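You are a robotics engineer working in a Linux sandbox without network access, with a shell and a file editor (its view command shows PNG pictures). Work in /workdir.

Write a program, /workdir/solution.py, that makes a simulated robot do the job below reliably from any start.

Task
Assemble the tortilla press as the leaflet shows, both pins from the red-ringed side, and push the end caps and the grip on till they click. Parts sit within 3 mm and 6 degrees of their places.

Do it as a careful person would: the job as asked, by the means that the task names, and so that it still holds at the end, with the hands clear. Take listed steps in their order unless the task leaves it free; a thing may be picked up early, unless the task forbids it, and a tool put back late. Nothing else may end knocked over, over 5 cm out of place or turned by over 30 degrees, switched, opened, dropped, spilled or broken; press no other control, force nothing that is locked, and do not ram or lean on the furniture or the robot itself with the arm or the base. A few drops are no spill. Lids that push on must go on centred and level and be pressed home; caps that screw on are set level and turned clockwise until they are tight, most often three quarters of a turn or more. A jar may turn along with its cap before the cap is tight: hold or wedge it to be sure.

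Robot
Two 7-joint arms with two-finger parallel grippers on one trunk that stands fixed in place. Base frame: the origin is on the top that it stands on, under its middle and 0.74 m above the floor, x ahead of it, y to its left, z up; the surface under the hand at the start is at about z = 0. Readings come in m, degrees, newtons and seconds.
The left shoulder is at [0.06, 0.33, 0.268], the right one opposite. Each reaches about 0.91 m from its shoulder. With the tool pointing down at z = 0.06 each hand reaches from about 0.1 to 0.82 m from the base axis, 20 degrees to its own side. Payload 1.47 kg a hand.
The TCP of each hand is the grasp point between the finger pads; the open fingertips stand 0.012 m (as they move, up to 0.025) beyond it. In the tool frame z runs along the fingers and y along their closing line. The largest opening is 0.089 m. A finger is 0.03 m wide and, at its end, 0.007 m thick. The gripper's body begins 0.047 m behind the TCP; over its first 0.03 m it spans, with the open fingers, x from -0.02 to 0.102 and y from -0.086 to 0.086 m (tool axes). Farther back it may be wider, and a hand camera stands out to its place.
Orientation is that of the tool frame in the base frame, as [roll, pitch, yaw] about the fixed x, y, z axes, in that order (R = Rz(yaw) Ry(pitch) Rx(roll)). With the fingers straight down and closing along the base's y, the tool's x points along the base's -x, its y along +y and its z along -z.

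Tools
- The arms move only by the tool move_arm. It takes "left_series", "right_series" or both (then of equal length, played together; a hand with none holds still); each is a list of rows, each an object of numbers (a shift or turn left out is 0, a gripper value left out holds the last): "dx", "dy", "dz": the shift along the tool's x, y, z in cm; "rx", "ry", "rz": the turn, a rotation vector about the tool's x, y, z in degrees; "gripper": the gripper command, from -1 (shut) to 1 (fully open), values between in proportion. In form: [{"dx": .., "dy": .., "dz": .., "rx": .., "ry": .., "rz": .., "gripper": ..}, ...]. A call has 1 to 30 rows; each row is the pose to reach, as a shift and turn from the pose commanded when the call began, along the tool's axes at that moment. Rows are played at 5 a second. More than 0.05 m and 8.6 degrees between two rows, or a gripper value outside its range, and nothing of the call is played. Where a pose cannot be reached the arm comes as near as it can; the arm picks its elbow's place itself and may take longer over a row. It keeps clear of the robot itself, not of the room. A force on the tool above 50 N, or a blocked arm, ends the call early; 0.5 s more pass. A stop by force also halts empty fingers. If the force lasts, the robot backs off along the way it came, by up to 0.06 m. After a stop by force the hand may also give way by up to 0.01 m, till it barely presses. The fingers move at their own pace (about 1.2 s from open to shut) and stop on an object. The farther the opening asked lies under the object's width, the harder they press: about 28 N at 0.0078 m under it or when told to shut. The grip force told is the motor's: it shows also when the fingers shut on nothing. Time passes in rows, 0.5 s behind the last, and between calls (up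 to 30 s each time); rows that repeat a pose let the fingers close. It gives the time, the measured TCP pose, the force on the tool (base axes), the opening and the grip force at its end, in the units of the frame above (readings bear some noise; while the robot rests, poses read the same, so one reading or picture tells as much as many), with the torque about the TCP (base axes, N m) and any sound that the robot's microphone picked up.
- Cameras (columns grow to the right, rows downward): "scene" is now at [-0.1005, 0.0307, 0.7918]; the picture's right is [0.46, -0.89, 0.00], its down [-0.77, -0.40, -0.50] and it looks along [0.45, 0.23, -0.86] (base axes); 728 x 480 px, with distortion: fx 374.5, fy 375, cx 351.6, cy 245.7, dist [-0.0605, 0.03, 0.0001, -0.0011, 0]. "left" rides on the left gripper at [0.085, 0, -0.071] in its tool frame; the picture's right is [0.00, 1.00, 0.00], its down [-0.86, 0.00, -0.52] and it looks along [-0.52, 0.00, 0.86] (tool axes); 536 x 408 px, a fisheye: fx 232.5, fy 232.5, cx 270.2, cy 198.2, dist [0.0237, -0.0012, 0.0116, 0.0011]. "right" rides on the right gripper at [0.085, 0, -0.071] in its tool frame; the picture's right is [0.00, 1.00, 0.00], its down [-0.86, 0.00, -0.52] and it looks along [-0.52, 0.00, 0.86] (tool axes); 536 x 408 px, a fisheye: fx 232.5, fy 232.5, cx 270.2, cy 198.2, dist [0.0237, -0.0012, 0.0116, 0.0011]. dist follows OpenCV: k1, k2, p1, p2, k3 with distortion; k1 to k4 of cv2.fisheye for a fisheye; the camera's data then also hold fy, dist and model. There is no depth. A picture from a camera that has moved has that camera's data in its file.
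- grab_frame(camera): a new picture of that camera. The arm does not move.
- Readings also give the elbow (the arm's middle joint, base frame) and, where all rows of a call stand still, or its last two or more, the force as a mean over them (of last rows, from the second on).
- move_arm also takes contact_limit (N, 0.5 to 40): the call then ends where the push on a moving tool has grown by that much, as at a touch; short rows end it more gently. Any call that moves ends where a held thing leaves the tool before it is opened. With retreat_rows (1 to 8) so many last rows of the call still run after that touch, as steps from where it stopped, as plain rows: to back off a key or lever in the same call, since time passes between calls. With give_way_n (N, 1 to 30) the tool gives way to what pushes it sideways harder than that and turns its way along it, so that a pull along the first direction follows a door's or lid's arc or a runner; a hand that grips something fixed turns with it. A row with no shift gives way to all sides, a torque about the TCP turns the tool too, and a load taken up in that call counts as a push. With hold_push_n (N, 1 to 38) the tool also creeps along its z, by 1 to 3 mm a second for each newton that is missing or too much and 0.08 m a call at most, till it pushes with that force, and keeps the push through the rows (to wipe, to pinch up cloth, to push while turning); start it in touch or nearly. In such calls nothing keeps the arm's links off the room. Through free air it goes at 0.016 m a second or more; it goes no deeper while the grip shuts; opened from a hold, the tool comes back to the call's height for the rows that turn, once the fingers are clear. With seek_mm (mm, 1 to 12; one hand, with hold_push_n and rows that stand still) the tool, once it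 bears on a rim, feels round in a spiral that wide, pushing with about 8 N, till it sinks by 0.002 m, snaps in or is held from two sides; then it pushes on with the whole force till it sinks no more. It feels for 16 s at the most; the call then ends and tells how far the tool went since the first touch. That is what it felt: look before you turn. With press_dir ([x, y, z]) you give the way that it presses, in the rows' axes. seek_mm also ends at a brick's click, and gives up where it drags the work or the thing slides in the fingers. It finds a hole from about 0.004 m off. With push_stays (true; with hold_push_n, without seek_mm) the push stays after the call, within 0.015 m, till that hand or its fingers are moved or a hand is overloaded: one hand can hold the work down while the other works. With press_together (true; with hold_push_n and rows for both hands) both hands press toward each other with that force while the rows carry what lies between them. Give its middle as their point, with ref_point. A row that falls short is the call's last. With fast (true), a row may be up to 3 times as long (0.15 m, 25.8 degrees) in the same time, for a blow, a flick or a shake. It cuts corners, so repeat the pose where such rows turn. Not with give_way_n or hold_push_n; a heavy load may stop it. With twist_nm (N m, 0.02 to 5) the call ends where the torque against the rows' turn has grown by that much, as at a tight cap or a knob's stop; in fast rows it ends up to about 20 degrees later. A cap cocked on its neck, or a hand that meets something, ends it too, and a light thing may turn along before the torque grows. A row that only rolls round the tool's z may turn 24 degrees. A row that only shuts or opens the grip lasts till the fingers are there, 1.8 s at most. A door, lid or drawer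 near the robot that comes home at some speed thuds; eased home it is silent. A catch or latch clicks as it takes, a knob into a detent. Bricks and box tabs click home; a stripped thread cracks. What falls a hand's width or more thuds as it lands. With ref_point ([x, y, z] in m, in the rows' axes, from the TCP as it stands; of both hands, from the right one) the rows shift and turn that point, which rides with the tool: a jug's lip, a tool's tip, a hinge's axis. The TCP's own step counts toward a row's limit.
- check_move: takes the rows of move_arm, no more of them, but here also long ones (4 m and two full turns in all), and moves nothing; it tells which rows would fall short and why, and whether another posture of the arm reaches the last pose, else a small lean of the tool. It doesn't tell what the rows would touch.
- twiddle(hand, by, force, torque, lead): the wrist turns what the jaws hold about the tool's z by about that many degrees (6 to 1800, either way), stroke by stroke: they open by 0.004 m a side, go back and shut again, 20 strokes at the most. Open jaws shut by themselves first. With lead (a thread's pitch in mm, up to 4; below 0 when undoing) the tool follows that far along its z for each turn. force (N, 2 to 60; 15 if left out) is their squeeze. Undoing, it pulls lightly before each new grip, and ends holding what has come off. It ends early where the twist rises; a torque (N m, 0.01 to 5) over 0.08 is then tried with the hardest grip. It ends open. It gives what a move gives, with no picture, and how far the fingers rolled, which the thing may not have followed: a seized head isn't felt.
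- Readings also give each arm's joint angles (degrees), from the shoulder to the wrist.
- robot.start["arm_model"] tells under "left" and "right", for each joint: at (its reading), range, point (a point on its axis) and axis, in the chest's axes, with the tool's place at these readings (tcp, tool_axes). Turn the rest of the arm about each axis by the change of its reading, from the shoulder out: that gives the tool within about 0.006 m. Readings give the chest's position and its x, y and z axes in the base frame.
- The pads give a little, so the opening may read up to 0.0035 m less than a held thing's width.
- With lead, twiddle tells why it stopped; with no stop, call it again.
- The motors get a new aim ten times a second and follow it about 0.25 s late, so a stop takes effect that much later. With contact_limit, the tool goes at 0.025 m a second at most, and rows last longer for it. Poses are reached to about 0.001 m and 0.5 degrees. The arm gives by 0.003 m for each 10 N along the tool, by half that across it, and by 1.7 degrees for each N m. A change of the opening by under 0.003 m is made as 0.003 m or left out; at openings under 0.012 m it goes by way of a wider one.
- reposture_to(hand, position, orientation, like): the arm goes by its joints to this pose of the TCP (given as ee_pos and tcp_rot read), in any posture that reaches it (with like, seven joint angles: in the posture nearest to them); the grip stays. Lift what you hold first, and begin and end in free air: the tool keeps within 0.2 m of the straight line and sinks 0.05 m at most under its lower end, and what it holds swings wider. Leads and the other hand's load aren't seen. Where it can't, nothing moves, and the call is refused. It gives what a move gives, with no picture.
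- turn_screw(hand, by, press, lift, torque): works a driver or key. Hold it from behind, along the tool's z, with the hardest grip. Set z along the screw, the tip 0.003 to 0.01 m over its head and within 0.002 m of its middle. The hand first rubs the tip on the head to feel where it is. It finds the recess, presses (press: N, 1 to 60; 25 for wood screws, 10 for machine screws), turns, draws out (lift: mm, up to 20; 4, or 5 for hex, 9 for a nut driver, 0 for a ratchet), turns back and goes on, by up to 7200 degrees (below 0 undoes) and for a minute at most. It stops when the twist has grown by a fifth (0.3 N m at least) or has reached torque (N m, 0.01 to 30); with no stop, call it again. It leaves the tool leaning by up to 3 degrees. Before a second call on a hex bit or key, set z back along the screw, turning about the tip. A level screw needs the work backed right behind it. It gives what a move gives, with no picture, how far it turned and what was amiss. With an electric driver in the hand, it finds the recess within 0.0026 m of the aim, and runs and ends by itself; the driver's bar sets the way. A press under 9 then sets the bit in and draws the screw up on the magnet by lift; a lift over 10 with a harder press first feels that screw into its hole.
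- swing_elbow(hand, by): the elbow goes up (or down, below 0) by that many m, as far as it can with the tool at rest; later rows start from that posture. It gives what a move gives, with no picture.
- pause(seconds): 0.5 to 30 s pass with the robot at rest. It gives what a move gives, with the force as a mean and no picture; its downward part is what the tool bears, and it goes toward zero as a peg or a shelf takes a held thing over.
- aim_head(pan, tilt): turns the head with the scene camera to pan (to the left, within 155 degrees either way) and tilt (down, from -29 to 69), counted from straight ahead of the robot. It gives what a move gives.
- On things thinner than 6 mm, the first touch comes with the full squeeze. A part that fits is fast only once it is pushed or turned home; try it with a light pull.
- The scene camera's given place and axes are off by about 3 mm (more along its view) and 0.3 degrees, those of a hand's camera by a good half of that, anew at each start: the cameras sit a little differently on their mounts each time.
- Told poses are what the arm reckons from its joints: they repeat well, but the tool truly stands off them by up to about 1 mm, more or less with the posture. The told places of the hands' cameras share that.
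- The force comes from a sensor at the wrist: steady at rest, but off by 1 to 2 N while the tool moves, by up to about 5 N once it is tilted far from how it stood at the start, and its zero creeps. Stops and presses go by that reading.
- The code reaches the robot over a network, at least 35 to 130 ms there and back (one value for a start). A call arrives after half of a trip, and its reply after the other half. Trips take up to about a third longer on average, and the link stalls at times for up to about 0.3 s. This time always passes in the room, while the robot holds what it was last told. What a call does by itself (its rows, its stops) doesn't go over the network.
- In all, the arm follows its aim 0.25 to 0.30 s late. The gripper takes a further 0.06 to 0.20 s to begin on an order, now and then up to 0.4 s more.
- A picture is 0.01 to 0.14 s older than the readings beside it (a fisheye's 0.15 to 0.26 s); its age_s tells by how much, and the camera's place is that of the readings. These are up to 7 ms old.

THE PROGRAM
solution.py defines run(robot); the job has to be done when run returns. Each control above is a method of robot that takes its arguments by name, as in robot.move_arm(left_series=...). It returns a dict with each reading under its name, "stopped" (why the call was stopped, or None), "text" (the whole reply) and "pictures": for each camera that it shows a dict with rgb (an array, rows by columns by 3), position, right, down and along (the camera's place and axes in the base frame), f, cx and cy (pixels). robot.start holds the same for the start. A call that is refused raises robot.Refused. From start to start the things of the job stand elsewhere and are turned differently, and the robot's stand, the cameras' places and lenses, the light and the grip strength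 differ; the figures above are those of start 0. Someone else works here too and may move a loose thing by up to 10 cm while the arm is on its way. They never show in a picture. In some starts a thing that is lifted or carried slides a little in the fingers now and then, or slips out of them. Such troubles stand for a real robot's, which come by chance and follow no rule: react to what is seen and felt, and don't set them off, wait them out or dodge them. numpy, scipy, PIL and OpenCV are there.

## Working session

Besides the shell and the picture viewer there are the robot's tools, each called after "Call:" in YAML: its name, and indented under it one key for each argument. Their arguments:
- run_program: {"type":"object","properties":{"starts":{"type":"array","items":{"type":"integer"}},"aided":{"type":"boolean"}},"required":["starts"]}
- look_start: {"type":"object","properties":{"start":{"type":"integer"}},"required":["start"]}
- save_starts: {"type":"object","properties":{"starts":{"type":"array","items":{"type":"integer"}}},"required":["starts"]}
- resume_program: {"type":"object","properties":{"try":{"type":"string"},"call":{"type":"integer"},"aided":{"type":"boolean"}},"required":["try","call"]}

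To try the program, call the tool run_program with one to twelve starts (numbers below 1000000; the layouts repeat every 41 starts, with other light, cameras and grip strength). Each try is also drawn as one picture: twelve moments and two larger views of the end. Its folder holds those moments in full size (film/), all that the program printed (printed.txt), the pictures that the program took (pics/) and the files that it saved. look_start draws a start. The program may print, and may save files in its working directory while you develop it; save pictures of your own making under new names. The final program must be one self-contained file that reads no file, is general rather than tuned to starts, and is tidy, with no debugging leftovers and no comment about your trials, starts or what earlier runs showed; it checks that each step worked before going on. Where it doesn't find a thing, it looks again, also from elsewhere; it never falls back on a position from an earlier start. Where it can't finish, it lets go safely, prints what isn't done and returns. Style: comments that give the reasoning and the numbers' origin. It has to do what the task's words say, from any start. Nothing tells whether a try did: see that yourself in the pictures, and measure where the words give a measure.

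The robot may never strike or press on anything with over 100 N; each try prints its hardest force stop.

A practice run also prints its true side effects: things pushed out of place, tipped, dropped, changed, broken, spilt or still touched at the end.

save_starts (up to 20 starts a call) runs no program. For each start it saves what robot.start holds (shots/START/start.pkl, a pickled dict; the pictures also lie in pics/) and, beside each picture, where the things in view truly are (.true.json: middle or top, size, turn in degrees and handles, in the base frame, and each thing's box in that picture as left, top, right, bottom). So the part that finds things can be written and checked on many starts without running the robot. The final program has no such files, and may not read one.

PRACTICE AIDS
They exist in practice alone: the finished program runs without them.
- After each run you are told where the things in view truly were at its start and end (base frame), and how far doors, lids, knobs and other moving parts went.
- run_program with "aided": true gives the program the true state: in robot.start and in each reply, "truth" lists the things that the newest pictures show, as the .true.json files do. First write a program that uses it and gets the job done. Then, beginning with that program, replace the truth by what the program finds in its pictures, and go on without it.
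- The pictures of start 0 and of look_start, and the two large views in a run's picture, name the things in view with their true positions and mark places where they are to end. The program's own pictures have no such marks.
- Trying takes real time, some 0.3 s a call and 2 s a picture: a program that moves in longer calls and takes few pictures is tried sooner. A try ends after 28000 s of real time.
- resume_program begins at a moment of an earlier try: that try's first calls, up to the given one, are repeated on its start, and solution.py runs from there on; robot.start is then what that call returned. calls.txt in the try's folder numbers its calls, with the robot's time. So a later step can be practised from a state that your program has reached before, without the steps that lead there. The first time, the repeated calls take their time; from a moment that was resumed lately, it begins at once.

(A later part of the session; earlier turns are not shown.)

View /tmp/show.png

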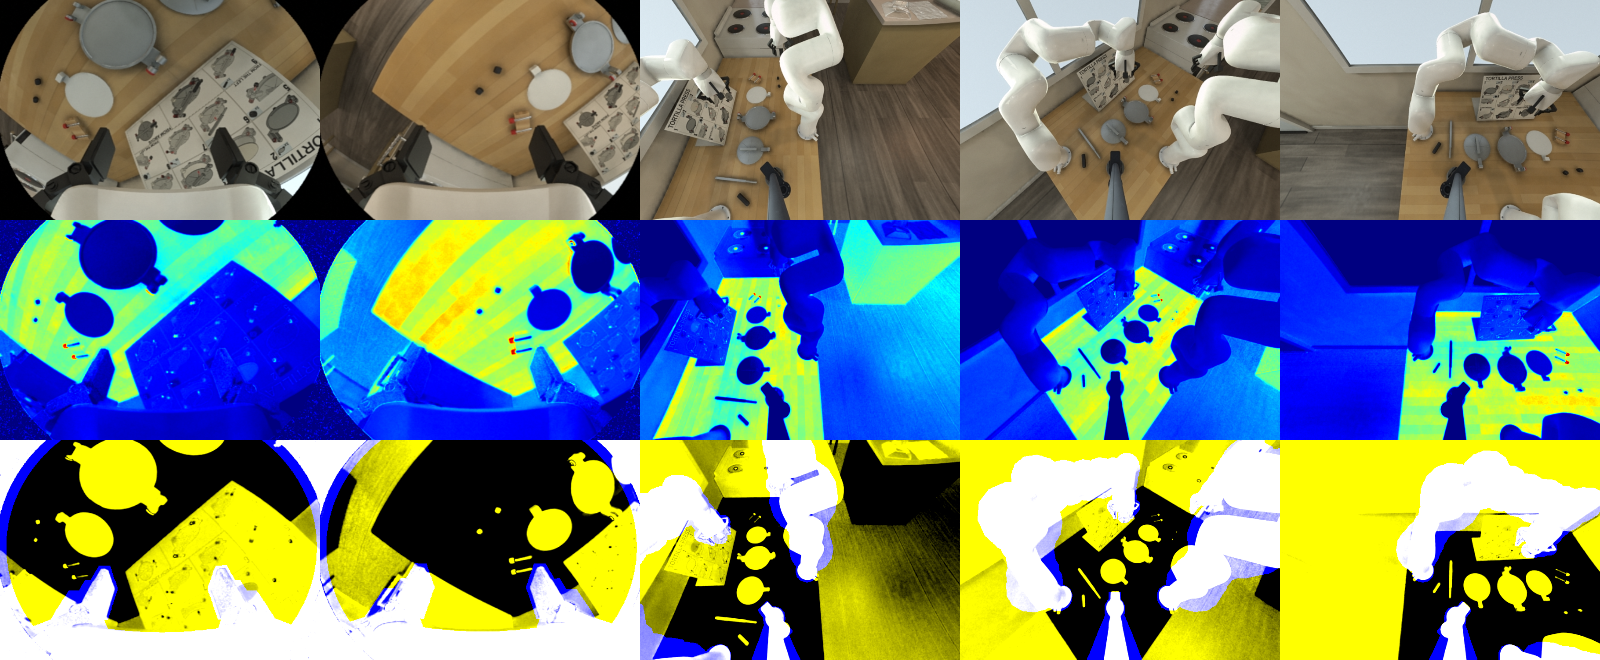

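```bash
cd /workdir && cat src/e_search.py && cat tools/tab.py
```

```text
# ----------------------------------------------------------------------------
# Searching: the pictures are laid onto the table and compared with each thing's footprint
# ----------------------------------------------------------------------------

NOT_WOOD, RED, BLACK = range(3)


class Plan:
    """What the pictures show of a level plane, seen from above. `frame` is its middle."""

    def __init__(self, pictures, frame, half, cell=3 * MM, screens=()):
        self.frame, self.cell = frame, cell
        x, y = np.meshgrid(*(np.arange(-int(h / cell), int(h / cell) + 1) * cell for h in half))
        self.points = apply(frame, np.stack([x, y, 0 * x], -1))
        total, weights = np.zeros(x.shape + (3,), np.float32), np.zeros(x.shape, np.float32)
        bodies = [apply(T, solid.corners) for shape, T in screens for solid in shape.solids]
        for picture in pictures:
            pixels = picture.project(self.points)
            # The picture that has the most pixels for a spot decides it almost alone.
            weight = picture.density(self.points, UP) ** 3 * picture.shows(pixels, picture.covered(bodies))
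            total += weight[..., None] * picture.sample(picture.colours, pixels)
            weights += weight
        self.seen, self.density = weights > 0, np.cbrt(weights)
        self.colours = total / np.maximum(weights, 1e-30)[..., None]

    def footprint(self, shape, T, size, tone=None):
        """The cells that a shape at T covers, in a square round the plan's origin."""
        mask = np.zeros((2 * size + 1,) * 2, np.uint8)
        for solid in shape.solids:
            if tone in (None, solid.tone):
                corners = apply(T, solid.corners)[:, :2] / self.cell + size
                cv2.fillConvexPoly(mask, cv2.convexHull(np.round(16 * corners).astype(np.int32)), 1, shift=4)
        return mask

    def matches(self, shape, middle, channel, allowed, count, step):
        """The likeliest places of a shape's middle: where its colour fills its footprint and not the fringe
        around it. Gives (score, x, y, yaws), with the better yaws first."""
        size = int(np.linalg.norm(shape.corners - middle, axis=1).max() / self.cell) + 6
        yaws, scores = np.arange(0, 360, step), []
        for yaw in yaws:
            inside = self.footprint(shape, turn("z", yaw) @ pose(-middle), size, "red" if channel == RED else None)
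            fringe = cv2.dilate(inside, np.ones((9, 9), np.uint8)) - cv2.dilate(inside, np.ones((3, 3), np.uint8))
            kernel = (inside / inside.sum() - fringe / fringe.sum()).astype(np.float32)
            scores.append(cv2.filter2D(self.colours[..., channel], -1, kernel, borderType=cv2.BORDER_CONSTANT))
        scores = np.array(scores)
        best, found = np.where(allowed, scores.max(0), -1), []
        for _ in range(count):
            row, column = np.unravel_index(best.argmax(), best.shape)
            by_yaw = scores[:, row, column]
            peaks = np.flatnonzero((by_yaw >= np.roll(by_yaw, 1)) & (by_yaw >= np.roll(by_yaw, -1)))
            found.append((float(best[row, column]), *self.points[row, column, :2],
                          yaws[peaks[np.argsort(-by_yaw[peaks])]] + yaw_of(self.frame)))
            apart = max(0.02, 0.5 * (shape.high - shape.low)[:2].min())
            best[np.linalg.norm(self.points - self.points[row, column], axis=-1) < apart] = -1
        return found


def best_run(values):
    """The stretch of values with the largest sum."""
    sums = np.r_[0, np.cumsum(values)]
    end = np.argmax(sums - np.minimum.accumulate(sums))
    return slice(np.argmin(sums[:end + 1]), end)


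class Table:
    """The top: the rectangle that holds the most wood and the least of anything else."""

    def __init__(self, pictures):
        plan = Plan(pictures, shift(0.3, 0, 0), (1.2, 1.2), 6 * MM)
        # Things on the table hide much of it, so what isn't wood counts for less.
        votes = np.where(plan.seen, np.where(plan.colours[..., NOT_WOOD] < 0.3, 1.0, -0.25), -0.01)
        middle, most = len(votes) // 2, -np.inf
        for angle in range(90):
            turned = cv2.warpAffine(votes, cv2.getRotationMatrix2D((middle, middle), angle, 1), votes.shape,
                                    borderValue=-1)
            rows = slice(middle - 40, middle + 40)
            for _ in range(3):
                columns = best_run(turned[rows].sum(0))
                rows = best_run(turned[:, columns].sum(1))
            if turned[rows, columns].sum() > most:
                most = turned[rows, columns].sum()
                ends = (np.array([[columns.start, rows.start], [columns.stop, rows.stop]]) - middle - 0.5) * plan.cell
                self.frame = plan.frame @ turn("z", angle) @ shift(*ends.mean(0))
                self.half = (ends[1] - ends[0]) / 2

    def inside(self, points):
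        """How far the points are from the nearest edge (below 0 beyond it)."""
        return np.min(self.half - np.abs(apply(inv(self.frame), points)[..., :2]), -1)

    def face(self, leaflet):
        """Turns the frame's y to the wall, which is behind the leaflet."""
        quarters = round(wrap(yaw_of(leaflet) - yaw_of(self.frame)) / 90)
        self.frame, self.half = self.frame @ turn("z", 90 * quarters), np.roll(self.half, quarters)

    def from_wall(self, points):
        """A window's frame stands out 13 mm over the edge, which is only known to about 15 mm."""
        return self.half[1] - 0.028 - apply(inv(self.frame), points)[..., 1]


def find_leaflet(pictures, table):
    """Its lower edge is the only long straight border of the wood inside the table."""
    plan = Plan(pictures, table.frame, table.half, 5 * MM)
    strip, fits = Shape([box((-210, 210), (-25, 25), (0, 1), "white")], (), 500), []
    for score, x, y, yaws in plan.matches(strip, 0 * UP, NOT_WOOD, table.inside(plan.points) > 0.09, 4, 3):
        for yaw in (yaws[0], yaws[0] + 180):
            T = flat(x, y, yaw) @ shift(0, 0.069, 0)
            if T[:2, 1] @ (x, y) > 0:
                fits.append(Fit(LEAFLET, T, pictures, (20, 20, 0, 0, 0, 5), 16))
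                fits[-1].score *= score
    return max(fits, key=lambda fit: fit.score)
import sys,glob,pickle,os; sys.path.insert(0,'/workdir/tools')
from replay import *
ns={'__name__':'sol'}; exec(compile(''.join(open(f).read() for f in sorted(glob.glob('/workdir/src/*.py'))),'sol','exec'),ns)
globals().update({k:v for k,v in ns.items() if not k.startswith('__') and k not in ('run','print')})
def first(run):
    f='/tmp/first/'+run.replace(':','_')+'.pkl'; os.makedirs('/tmp/first',exist_ok=True)
    if not os.path.exists(f): pickle.dump(calls(load(run))[:10],open(f,'wb'))
    C=pickle.load(open(f,'rb')); job=Job(Fake(C,9)); s=job.sight
    return [s.look(side) for side in s.arms]+s.look_round()
if __name__=='__main__':
    pics=first(sys.argv[1]); rows=[[],[],[]]
    for p in pics:
        r,g,b=cv2.split(cv2.GaussianBlur(p.rgb.astype(np.float32),(0,0),0.7)+4); y=np.log((r+g)/(2*b)); red=np.log(r/g); light=(r+g+b)/3
        wood=(y>0.36)&(red<0.5)&(light>35)&~p.blind
        print('median',np.median(y[wood]).round(2),'share',wood.mean().round(2),np.histogram(y[~p.blind&(light>35)],np.arange(-0.1,1.01,0.05))[0]//1000)
        rows[0].append(cv2.resize(p.rgb,(320,220))); rows[1].append(cv2.resize(cv2.applyColorMap(np.uint8(np.clip(y,0,1)*255),cv2.COLORMAP_JET)[...,::-1],(320,220)))
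        rows[2].append(cv2.resize(np.uint8(np.dstack([p.colours[...,0]*255]*2+[p.blind*255])),(320,220)))
    cv2.imwrite('/tmp/show.png',np.vstack([np.hstack(r) for r in rows])[...,::-1])
```

```bash
cd /workdir && cat src/d_camera.py && cat src/g_room.py
```

```text
# ----------------------------------------------------------------------------
# Pictures, and fitting a shape's edges to them
# ----------------------------------------------------------------------------

class Picture:
    def __init__(self, data, frame=None):
        self.rgb = np.ascontiguousarray(data["rgb"])
        self.height, self.width = self.rgb.shape[:2]
        self.fisheye = data["model"] == "fisheye"
        self.focal = np.array([data["f"], data["fy"]], float)
        self.centre = np.array([data["cx"], data["cy"]], float)
        self.dist = np.array(data["dist"], float)
        axes = Rotation.from_matrix(np.array([data[k] for k in ("right", "down", "along")], float).T).as_matrix()
        self.frame = pose(data["position"], axes) if frame is None else frame
        self.blind = np.zeros((self.height, self.width), bool)
        # Brightness and two colour differences. The latter count double: grey metal and
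        # wood are often equally bright, and shadows have no colour edge.
        mix = np.array([[0.33, 0.34, 0.33], [1.0, 0.0, -1.0], [0.6, -1.2, 0.6]], np.float32)
        self.tones = cv2.GaussianBlur(self.rgb.astype(np.float32) @ mix.T, (0, 0), 0.6)
        if self.fisheye:
            rows, columns = np.ogrid[:self.height, :self.width]
            self.blind |= np.hypot(columns - self.centre[0], rows - self.centre[1]) > 260

    def colours(self):
        """Per pixel, from 0 to 1: not wood, red, black. The wood itself serves as the white card:
        its yellowness lies about 0.5 above that of all the parts, whatever the light."""
        r, g, b = cv2.split(cv2.GaussianBlur(self.rgb.astype(np.float32), (0, 0), 0.7) + 4)
        yellow, red, light = np.log((r + g) / (2 * b)), np.log(r / g), (r + g + b) / 3
        wood = (yellow > 0.36) & (red < 0.5) & (light > 35) & ~self.blind
        if not wood.any():
            wood = ~self.blind
        red = np.clip((red - np.median(red[wood]) - 0.2) / 0.3, 0, 1)
        grey = np.clip((np.median(yellow[wood]) - 0.15 - yellow) / 0.2, 0, 1)
        dark = np.clip((0.62 - light / np.median(light[wood])) / 0.2, 0, 1)
        return cv2.merge([np.maximum(grey, red), red, dark * np.minimum(2 * grey, 1) * (1 - red)])

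    def outline(self, points):
        """The outline (pixels) of the convex body that the points span. The lens bends its straight edges."""
        points = apply(inv(self.frame), points)
        front, back = points[points[:, 2] > MM][:, None], points[points[:, 2] <= MM]
        if not len(front):
            return None
        cuts = front + (back - front) * (front[..., 2:] - MM) / (front[..., 2:] - back[:, 2:])
        points = np.vstack([front[:, 0], cuts.reshape(-1, 3)])
        hull = cv2.convexHull((points[:, :2] / points[:, 2:]).astype(np.float32), returnPoints=False)
        corners = unit(points[hull.ravel()])
        rays = np.linspace(corners, np.roll(corners, -1, 0), 12, axis=1).reshape(-1, 3)
        return np.round(self.project(apply(self.frame, rays))).astype(np.int32)

    def covered(self, bodies, margin=2):
        """The blind pixels, and those that convex bodies (each given by points) cover."""
        mask = np.zeros((self.height, self.width), np.uint8)
        for outline in map(self.outline, bodies):
            if outline is not None:
                cv2.fillPoly(mask, [outline], 1)
        return self.blind | (cv2.dilate(mask, np.ones((2 * margin + 1,) * 2, np.uint8)) > 0)

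    def cover(self, bodies):
        self.blind = self.covered(bodies)

    def cover_balls(self, middles, radii):
        eye, rims = self.frame[:3, 3], []
        angles = np.linspace(0, 2 * np.pi, 16, endpoint=False)[:, None]
        for middle, radius in zip(middles, radii):
            ray = unit(middle - eye)
            spread = np.arcsin(min(radius / np.linalg.norm(middle - eye), 0.8))
            if np.arccos(ray @ self.frame[:3, 2]) - spread < 1.15:
                u = unit(np.cross(ray, self.frame[:3, 0] + 0.37 * self.frame[:3, 1]))
                rims.append(eye + ray + np.tan(spread) * (np.cos(angles) * u + np.sin(angles) * np.cross(ray, u)))
        self.cover(rims)

    def project(self, points):
        x, y, z = np.moveaxis((points - self.frame[:3, 3]) @ self.frame[:3, :3], -1, 0)
        k = self.dist
        if self.fisheye:
            r = np.maximum(np.hypot(x, y), 1e-12)
            t = np.minimum(np.arctan2(r, z), 1.6)
            t2 = t * t
            s = t * (1 + t2 * (k[0] + t2 * (k[1] + t2 * (k[2] + t2 * k[3])))) / r
            return np.stack([x * s, y * s], -1) * self.focal + self.centre
        z = np.maximum(z, 0.3 * np.hypot(x, y) + 1e-9)
        x, y = x / z, y / z
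        r2 = x * x + y * y
        s = 1 + r2 * (k[0] + r2 * (k[1] + r2 * k[4]))
        return np.stack([x * s + 2 * k[2] * x * y + k[3] * (r2 + 2 * x * x),
                         y * s + k[2] * (r2 + 2 * y * y) + 2 * k[3] * x * y], -1) * self.focal + self.centre

    def density(self, points, normal):
        """About how many pixels the picture has for a square millimetre of a face at each point."""
        rays = self.frame[:3, 3] - points
        return (self.focal[0] * MM) ** 2 * np.maximum(rays @ normal, 0) / np.linalg.norm(rays, axis=-1) ** 3

    def shows(self, pixels, blind=None, border=3):
        blind = self.blind if blind is None else blind
        u, v = np.round(np.moveaxis(pixels, -1, 0)).astype(int)
        inside = (u >= border) & (v >= border) & (u < self.width - border) & (v < self.height - border)
        return inside & ~blind[np.clip(v, 0, self.height - 1), np.clip(u, 0, self.width - 1)]

    @staticmethod
    def sample(image, pixels):
        grid = pixels.reshape(len(pixels), -1, 2).astype(np.float32)
        values = cv2.remap(image, grid, None, cv2.INTER_LINEAR, borderMode=cv2.BORDER_REPLICATE)
        return values.reshape(pixels.shape[:-1] + image.shape[2:])


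class Edges:
    """The edges of a shape at pose T @ offset that show in a picture, with the picture's edges near each."""

    def __init__(self, picture, shape, T, reach, screens=(), offset=np.eye(4)):
        self.picture = picture
        eye, T = picture.frame[:3, 3], T @ offset
        index, outline = shape.edges_from(apply(inv(T), eye))
        points = apply(T, shape.points[index])
        pixels = picture.project(points)
        along = picture.project(points + 1e-4 * shape.tangents[index] @ T[:3, :3].T) - pixels
        keep = picture.shows(pixels)
        for other, place in screens:
            keep &= ~other.hides(apply(inv(place), eye), apply(inv(place), points), skin=-0.6 * MM)
        self.index, self.pixels, along = index[keep], pixels[keep], along[keep]
        self.points = apply(offset, shape.points[self.index])
        # A sample counts by the picture length it stands for, up to 3 pixels.
        span = np.linalg.norm(along, axis=1) / 1e-4 * shape.length[self.index]
        self.weight = np.minimum(span / 3, 1) * np.where(outline[keep], 1.0, 0.6) * shape.trust[self.index]
        along = unit(along)
        self.normals = np.stack([-along[:, 1], along[:, 0]], 1)
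        self.offsets = self.strength = np.zeros((len(self.index), 1))
        if len(self.index):
            self.search(along, reach)

    def search(self, along, reach):
        steps = np.arange(-2 * reach - 2, 2 * reach + 3) * 0.5
        grid = (self.pixels[:, None, None] + steps[None, :, None, None] * self.normals[:, None, None]
                + np.array([-1.0, 0.0, 1.0])[None, None, :, None] * along[:, None, None])
        profile = self.picture.sample(self.picture.tones, grid).mean(2)
        slope = np.linalg.norm(profile[:, 2:] - profile[:, :-2], axis=2)
        slope /= 20 + 0.8 * profile[:, 1:-1, 0].mean(1, keepdims=True)
        a, b, c = slope[:, :-2], slope[:, 1:-1], slope[:, 2:]
        peaks = np.where((b > a) & (b >= c), b, 0)
        places = steps[2:-2] + 0.25 * (c - a) / np.maximum(2 * b - a - c, 1e-9) * (peaks > 0)
        best = np.argsort(-peaks, axis=1)[:, :4]
        self.offsets = np.take_along_axis(places, best, 1)
        # Grain and the seams of the wood stay under 2 % a pixel; 12 % is a clear edge.
        self.strength = np.clip((np.take_along_axis(peaks, best, 1) - 0.02) / 0.10, 0, 1.5)

    def miss(self, T):
        return np.sum((self.picture.project(apply(T, self.points)) - self.pixels) * self.normals, 1)

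    def pull(self, T, blur):
        """Per sample: how far (pixels) the nearby edges pull, how surely, and how well one matches."""
        away = self.offsets - self.miss(T)[:, None]
        match = self.strength * np.exp(-0.5 * (away / blur) ** 2)
        total = match.sum(1)
        return np.sum(match * away, 1) / np.maximum(total, 1e-9), self.weight * total / (total + 0.15), total


class Fit:
    """The pose near T at which a shape's edges match the pictures best.

    spread tells how far the pose may be off along and about the axes of the pivot (mm, degrees; 0 holds it),
    reach how far to look for edges (pixels). Screens (shape, pose) hide edges; riders (shape, offset) move
    along and count too. score is the share of the expected edges that were found, count their amount."""

    def __init__(self, shape, T, pictures, spread, reach=8, screens=(), pivot=None, riders=()):
        pivot = level(T) if pivot is None else pivot
        spread = np.array(spread, float) * ([MM] * 3 + [np.pi / 180] * 3)
        basis, held, bodies = np.diag(spread)[:, spread > 0], inv(pivot) @ T, [(shape, np.eye(4)), *riders]

        def place(x):
            return pivot @ pose(basis[:3] @ x, from_rotvec(basis[3:] @ x)) @ held

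        def edges_near(T, reach):
            return [Edges(picture, own, T, reach, [*screens, *((s, T @ o) for s, o in bodies if o is not at)], at)
                    for picture in pictures for own, at in bodies]

        x = np.zeros(basis.shape[1])
        for blur in [b for b in (8, 5, 3, 2) if b <= reach / 2] + [1.2, 0.7]:
            seen = edges_near(T, int(max(3, 2.2 * blur)))
            for _ in range(4):
                normal, push, nudged = np.eye(len(x)), -x, [place(x + d) for d in 1e-3 * np.eye(len(x))]
                for edges in seen:
                    away, weight, _ = edges.pull(T, blur)
                    here = edges.miss(T)
                    slope = np.stack([edges.miss(other) - here for other in nudged], 1) / 1e-3
                    # Neighbouring samples err alike, so each counts as if it were 2 pixels off.
                    weighted = slope.T * weight / max(blur, 2.0) ** 2
                    normal, push = normal + weighted @ slope, push + weighted @ away
                x = x + np.linalg.solve(normal, push)
                T = place(x)
        self.pose, seen = T, edges_near(T, 3)
        self.count = sum(e.weight.sum() for e in seen)
        self.score = sum(e.weight @ np.minimum(e.pull(T, 0.9)[2], 1) for e in seen) / max(self.count, 1e-9)

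    def evidence(self):
        """The amount of matching edges beyond the 30 % that chance gives."""
        return (self.score - 0.3) * self.count


# ----------------------------------------------------------------------------
# The things, how they are gripped, and the room that they leave for the arms
# ----------------------------------------------------------------------------

class Mishap(Exception):
    """A step went wrong in a way that another attempt may put right."""


def grasps(point, yaws, leans, depth, width):
    """Tool poses in a part's frame (mm), with the camera towards each of the yaws.

    The 30 mm wide pads reach `depth` below the point and, at the height of the part's flank,
    15 mm ahead of it, however they lean. That keeps them off the table and off the ears."""
    result = []
    for yaw, lean in itertools.product(yaws, leans):
        leaning, angle, rise = upright((0, 0, 0), 0, lean), np.radians(abs(lean)), depth + 4.5
        corner = apply(leaning, (np.copysign(15, lean), 0, fingertip(width * MM) / MM))
        ahead = rise * np.tan(angle) if lean >= 0 else min(rise / np.tan(angle), 30 * np.cos(angle))
        tcp = np.array([15 - ahead, 0, -depth]) - corner
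        result.append(pose(np.array(point) * MM) @ turn("z", yaw) @ pose(tcp * MM) @ leaning)
    return result


class Kind:
    """A sort of part. `stances` are the ways it lies, first that on the bare table; `level` is the height
    of its outline and `width` what the jaws read on it. With the `fitting` grasps the camera sees the end
    that has to go in; the `other` ones only serve to lay it somewhere handier, and the `spare` ones
    to take it off the press."""

    def __init__(self, name, shape, colour=NOT_WOOD, stances=(np.eye(4),), level=0, width=0,
                 fitting=(), other=(), spare=()):
        self.name, self.shape, self.colour, self.stances = name, shape, colour, stances
        self.level, self.width = level * MM, width * MM
        self.fitting, self.grasps, self.spare = list(fitting), [*fitting, *other], list(spare)
        self.opening = self.width + 14 * MM
        # The middle of what shows in its colour, about which it is turned in a search.
        shown = np.vstack([s.corners for s in shape.solids if colour != RED or s.tone == "red"])
        self.middle = (shown.min(0) + shown.max(0)) / 2 * (1, 1, 0)
        self.size = np.ptp(shown, axis=0)[:2].min()

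    def lying(self, x, y, yaw, stance=0):
        T = self.stances[stance]
        return flat(x, y, yaw) @ moved(T, -apply(T, self.middle) * (1, 1, 0))

    def turned(self, T, degrees):
        """T turned round on the spot."""
        spot = pose(apply(T, self.middle))
        return spot @ turn("z", degrees) @ inv(spot) @ T


FORWARD, LEANS = (0, 12, 24, 35), (0, 12, -12, 24, -24, 35, -35)
BASES = Kind("base", BASE, level=24)
LINERS = Kind("liner", LINER, NOT_WOOD, [shift()], 3, 26, grasps((102, 0, 13), [180], LEANS, 8, 26),
              grasps((102, 0, 13), [0], LEANS, 8, 26))
# The plate weighs 5 N, so it is gripped over its centre of mass, 8 mm towards the lug.
PLATES = Kind("plate", PLATE, NOT_WOOD, [shift()], 4, 15.9, grasps((0, -8, 15), [-90, 90], LEANS, 8, 16))
LEVERS = Kind("lever", LEVER, NOT_WOOD, [shift(z=0.008)], 10, 12,
              grasps((0, -80, 0), [90], (0, 12, -12, 24, 35), 5, 12),
              [G for y in (-80, -130) for G in grasps((0, y, 0), [90, -90], FORWARD, 5, 12)],
              [G for y in (-105, -55, -155, -30) for G in grasps((0, y, 0), [90, -90], (0, 12), 5, 12)])
# A pin lies level on its rest; on the table its tip sinks.
PINS = Kind("pin", PIN, RED, [shift(z=0.01) @ turn("y", -6.6), shift(z=0.0195)], 16, 19.3,
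            grasps((17.5, 0, 0), [180], LEANS, 13, 20) + grasps((17.5, 0, 0), [180], FORWARD, 7.5, 20),
            grasps((9, 0, 0), [0], FORWARD, 7.5, 20))
# A cap lies with its mouth a little lowered.
CAPS = Kind("cap", CAP, BLACK, [shift(z=0.0097) @ turn("y", 3)], 10, 20.2,
            grasps((-17.5, 0, 0), [0], FORWARD, 6.5, 21), grasps((-9, 0, 0), [0, 90, 180, -90], FORWARD, 7, 21))
GRIPS = Kind("grip", GRIP, BLACK, [shift(z=0.011)], 11, 22, grasps((-50, 0, 0), [0], (0, 12, -12, 24), 8, 21),
             grasps((-37, 0, 0), [0, 180], FORWARD, 8, 21))
LARGE = (LINERS, PLATES, LEVERS)
# The leaflet is only seen from afar, to some 5 mm, so the arms take it for larger.
LEAFLETS = Kind("leaflet", leaflet_shape(8))
# The wooden rest under the pins, from the middle between their heads.
RESTS = Kind("pin rest", Shape([box((-53, -3), (-50, 50), (0, 22), "wood")], (), 10))


class Thing:
    """Something on the table, or riding on a carrier: a hand, or the base."""

    def __init__(self, kind, T=None):
        self.kind, self.name, self.shape = kind, kind.name, kind.shape
        self.carrier, self.offset = None, T
        # Whether it was seen from close by; whether it is on its way to its seat; where it was taken from.
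        self.inspected, self.bound, self.home = False, False, None

    @property
    def pose(self):
        return self.offset if self.carrier is None else self.carrier.pose @ self.offset

    @property
    def middle(self):
        return apply(self.pose, self.kind.middle)

    def put(self, T, carrier=None):
        self.carrier, self.offset = carrier, T if carrier is None else inv(carrier.pose) @ T


def ramp(value, enough):
    """0 where there is enough, rising to 1 where there is nothing."""
    return np.clip(1 - value / enough, 0, None) ** 2


class Room:
    BESIDE = 0.22       # what stands beside the table (a stove) may be this high

    def __init__(self):
        self.table, self.missed = None, {side: [] for side in SHOULDER}
        self.leaflet, self.rest, self.base = Thing(LEAFLETS), Thing(RESTS), Thing(BASES)
        self.parts = [Thing(kind) for kind in (LINERS, PLATES, LEVERS, GRIPS, PINS, PINS, CAPS, CAPS)]

    @property
    def things(self):
        return [t for t in [self.leaflet, self.rest, self.base] + self.parts if t.offset is not None]

    @property
    def press(self):
        return [self.base] + [part for part in self.parts if part.carrier is self.base]

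    @property
    def riders(self):
        return [(part.shape, part.offset) for part in self.press[1:]]

    @property
    def standing(self):
        return [t for t in self.things if t.carrier in (None, self.base)]

    @contextlib.contextmanager
    def supposing(self):
        """Things that are moved in thought within this go back afterwards."""
        states = [(thing, thing.carrier, thing.offset) for thing in self.things]
        try:
            yield
        finally:
            for thing, carrier, offset in states:
                thing.carrier, thing.offset = carrier, offset

    @contextlib.contextmanager
    def without(self, thing):
        """Within this, a thing whose place is in doubt hides nothing."""
        state, thing.carrier, thing.offset = (thing.carrier, thing.offset), None, None
        try:
            yield
        finally:
            thing.carrier, thing.offset = state

    def distance(self, points, but=()):
        """How far points on the table are from its edge, the robot's feet and the things on it."""
        fixed = [(COLUMN, shift(*shoulder[:2])) for shoulder in SHOULDER.values()] + [(POLE, np.eye(4))]
        fixed += [(t.shape, t.pose) for t in self.standing if t not in but]
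        return np.min([self.table.inside(points)] + [s.distance(apply(inv(T), points), 0.06) for s, T in fixed], 0)

    def settled(self, part, T):
        """How a large part that is let down flat at T comes to rest: with its middle as low as the table
        and the press allow. The lever is too narrow to tell how it rolls."""
        pivot, heights = T @ pose(part.kind.middle), np.arange(75) * MM
        points = apply(T, part.shape.hull)
        probes = points[:, None] * (1, 1, 0) + heights[:, None] * UP
        filled = np.any([t.shape.distance(apply(inv(t.pose), probes), MM) <= 0 for t in self.press if t is not part], 0)
        # Each point rises by the middle's rise and by the two slopes times its arms.
        arms = np.c_[np.ones(len(points)), apply(inv(pivot), points)[:, :2]]
        roll = 0 if part.kind is LEVERS else 0.5
        rise, along_x, along_y = optimize.linprog((1, 0, 0), -arms, points[:, 2] - (filled * heights).max(1),
                                                  bounds=((0, None), (-roll, roll), (-0.5, 0.5))).x
        return pivot @ pose(rise * UP, from_rotvec((along_y, -along_x, 0))) @ pose(-part.kind.middle)

    def clearance(self, posture, touching=(), load=None, aloft=None):
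        """Per pose, the narrowest gap round the arm and its load. Fingers may come close to the table
        and to the `touching` things. `aloft` is what the other hand holds."""
        middles, radii = posture.balls()
        if load is not None:
            hull = apply(load.offset, load.shape.hull) @ posture.poses[:, :3, :3].transpose(0, 2, 1)
            middles = np.concatenate([hull + posture.poses[:, None, :3, 3], middles], 1)
            radii = np.r_[np.zeros(hull.shape[1]), radii]
        tips = len(radii) - ARM_BALLS + FINGER_BALLS
        hand = len(radii) - ARM_BALLS + HAND_BALLS
        gaps = middles[..., 2] - radii
        gaps[:, :tips][gaps[:, :tips] > 1.5 * MM] = np.inf
        beside = np.maximum(self.table.inside(middles[:, :hand]), middles[:, :hand, 2] - self.BESIDE)
        gaps[:, :hand] = np.minimum(gaps[:, :hand], beside - radii[:hand])
        gaps = np.minimum(gaps, self.table.from_wall(middles) - radii)
        # The robot keeps an arm 130 mm from the middle of the other's shoulder.
        for shoulder in SHOULDER.values():
            if shoulder is not posture.shoulder:
                gaps = np.minimum(gaps, np.linalg.norm(middles - shoulder, axis=-1) - radii - 0.127)
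        solids = [(COLUMN, shift(*s[:2]), slice(hand if s is posture.shoulder else None)) for s in SHOULDER.values()]
        solids += [(POLE, np.eye(4), slice(None))]
        solids += [(t.shape, t.pose, slice(tips if t in touching else 0, None)) for t in self.standing + [aloft] if t]
        for shape, T, balls in solids:
            away = shape.distance(apply(inv(T), middles[:, balls]), radii[balls] + 0.03) - radii[balls]
            gaps[:, balls] = np.minimum(gaps[:, balls], away)
        return np.minimum(gaps.min(1), self.elbow_room(posture))

    def elbow_room(self, posture):
        """No sensor stops the elbow, and it strays from its planned place. So it keeps 40 mm more off the wall."""
        return self.table.from_wall(posture.elbow) - ELBOW_RADIUS - 0.04

    def strain(self, side, poses, opening, touching=()):
        """Per pose, how awkward it is: 0 if easy, about 1 at some limit, infinite beyond it."""
        shape, poses = np.shape(poses)[:-2], np.reshape(poses, (-1, 4, 4))
        posture = Posture(side, poses, opening)
        slack, cost = posture.slack(), np.full(len(poses), np.inf)
        able = slack > 0
        if able.any():
            free = self.clearance(Posture(side, poses[able], opening), touching) - 3 * MM
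            cost[able] = np.where(free > 0, ramp(free, 0.014), np.inf)
        # Where the arm has failed to get once, it is sent again only for want of another way.
        for T in self.missed[side]:
            cost += 4 * ((np.linalg.norm(poses[:, :3, 3] - T[:3, 3], axis=1) < 0.03)
                         & (np.sum(poses[:, :3, :3] * T[:3, :3], (1, 2)) > 1 + 2 * np.cos(np.radians(10))))
        # The last joint ends at 175 degrees; beyond it the elbow has to swing out.
        return (cost + ramp(slack, 0.03) + ramp(180 - np.abs(posture.roll), 25)).reshape(shape)
```

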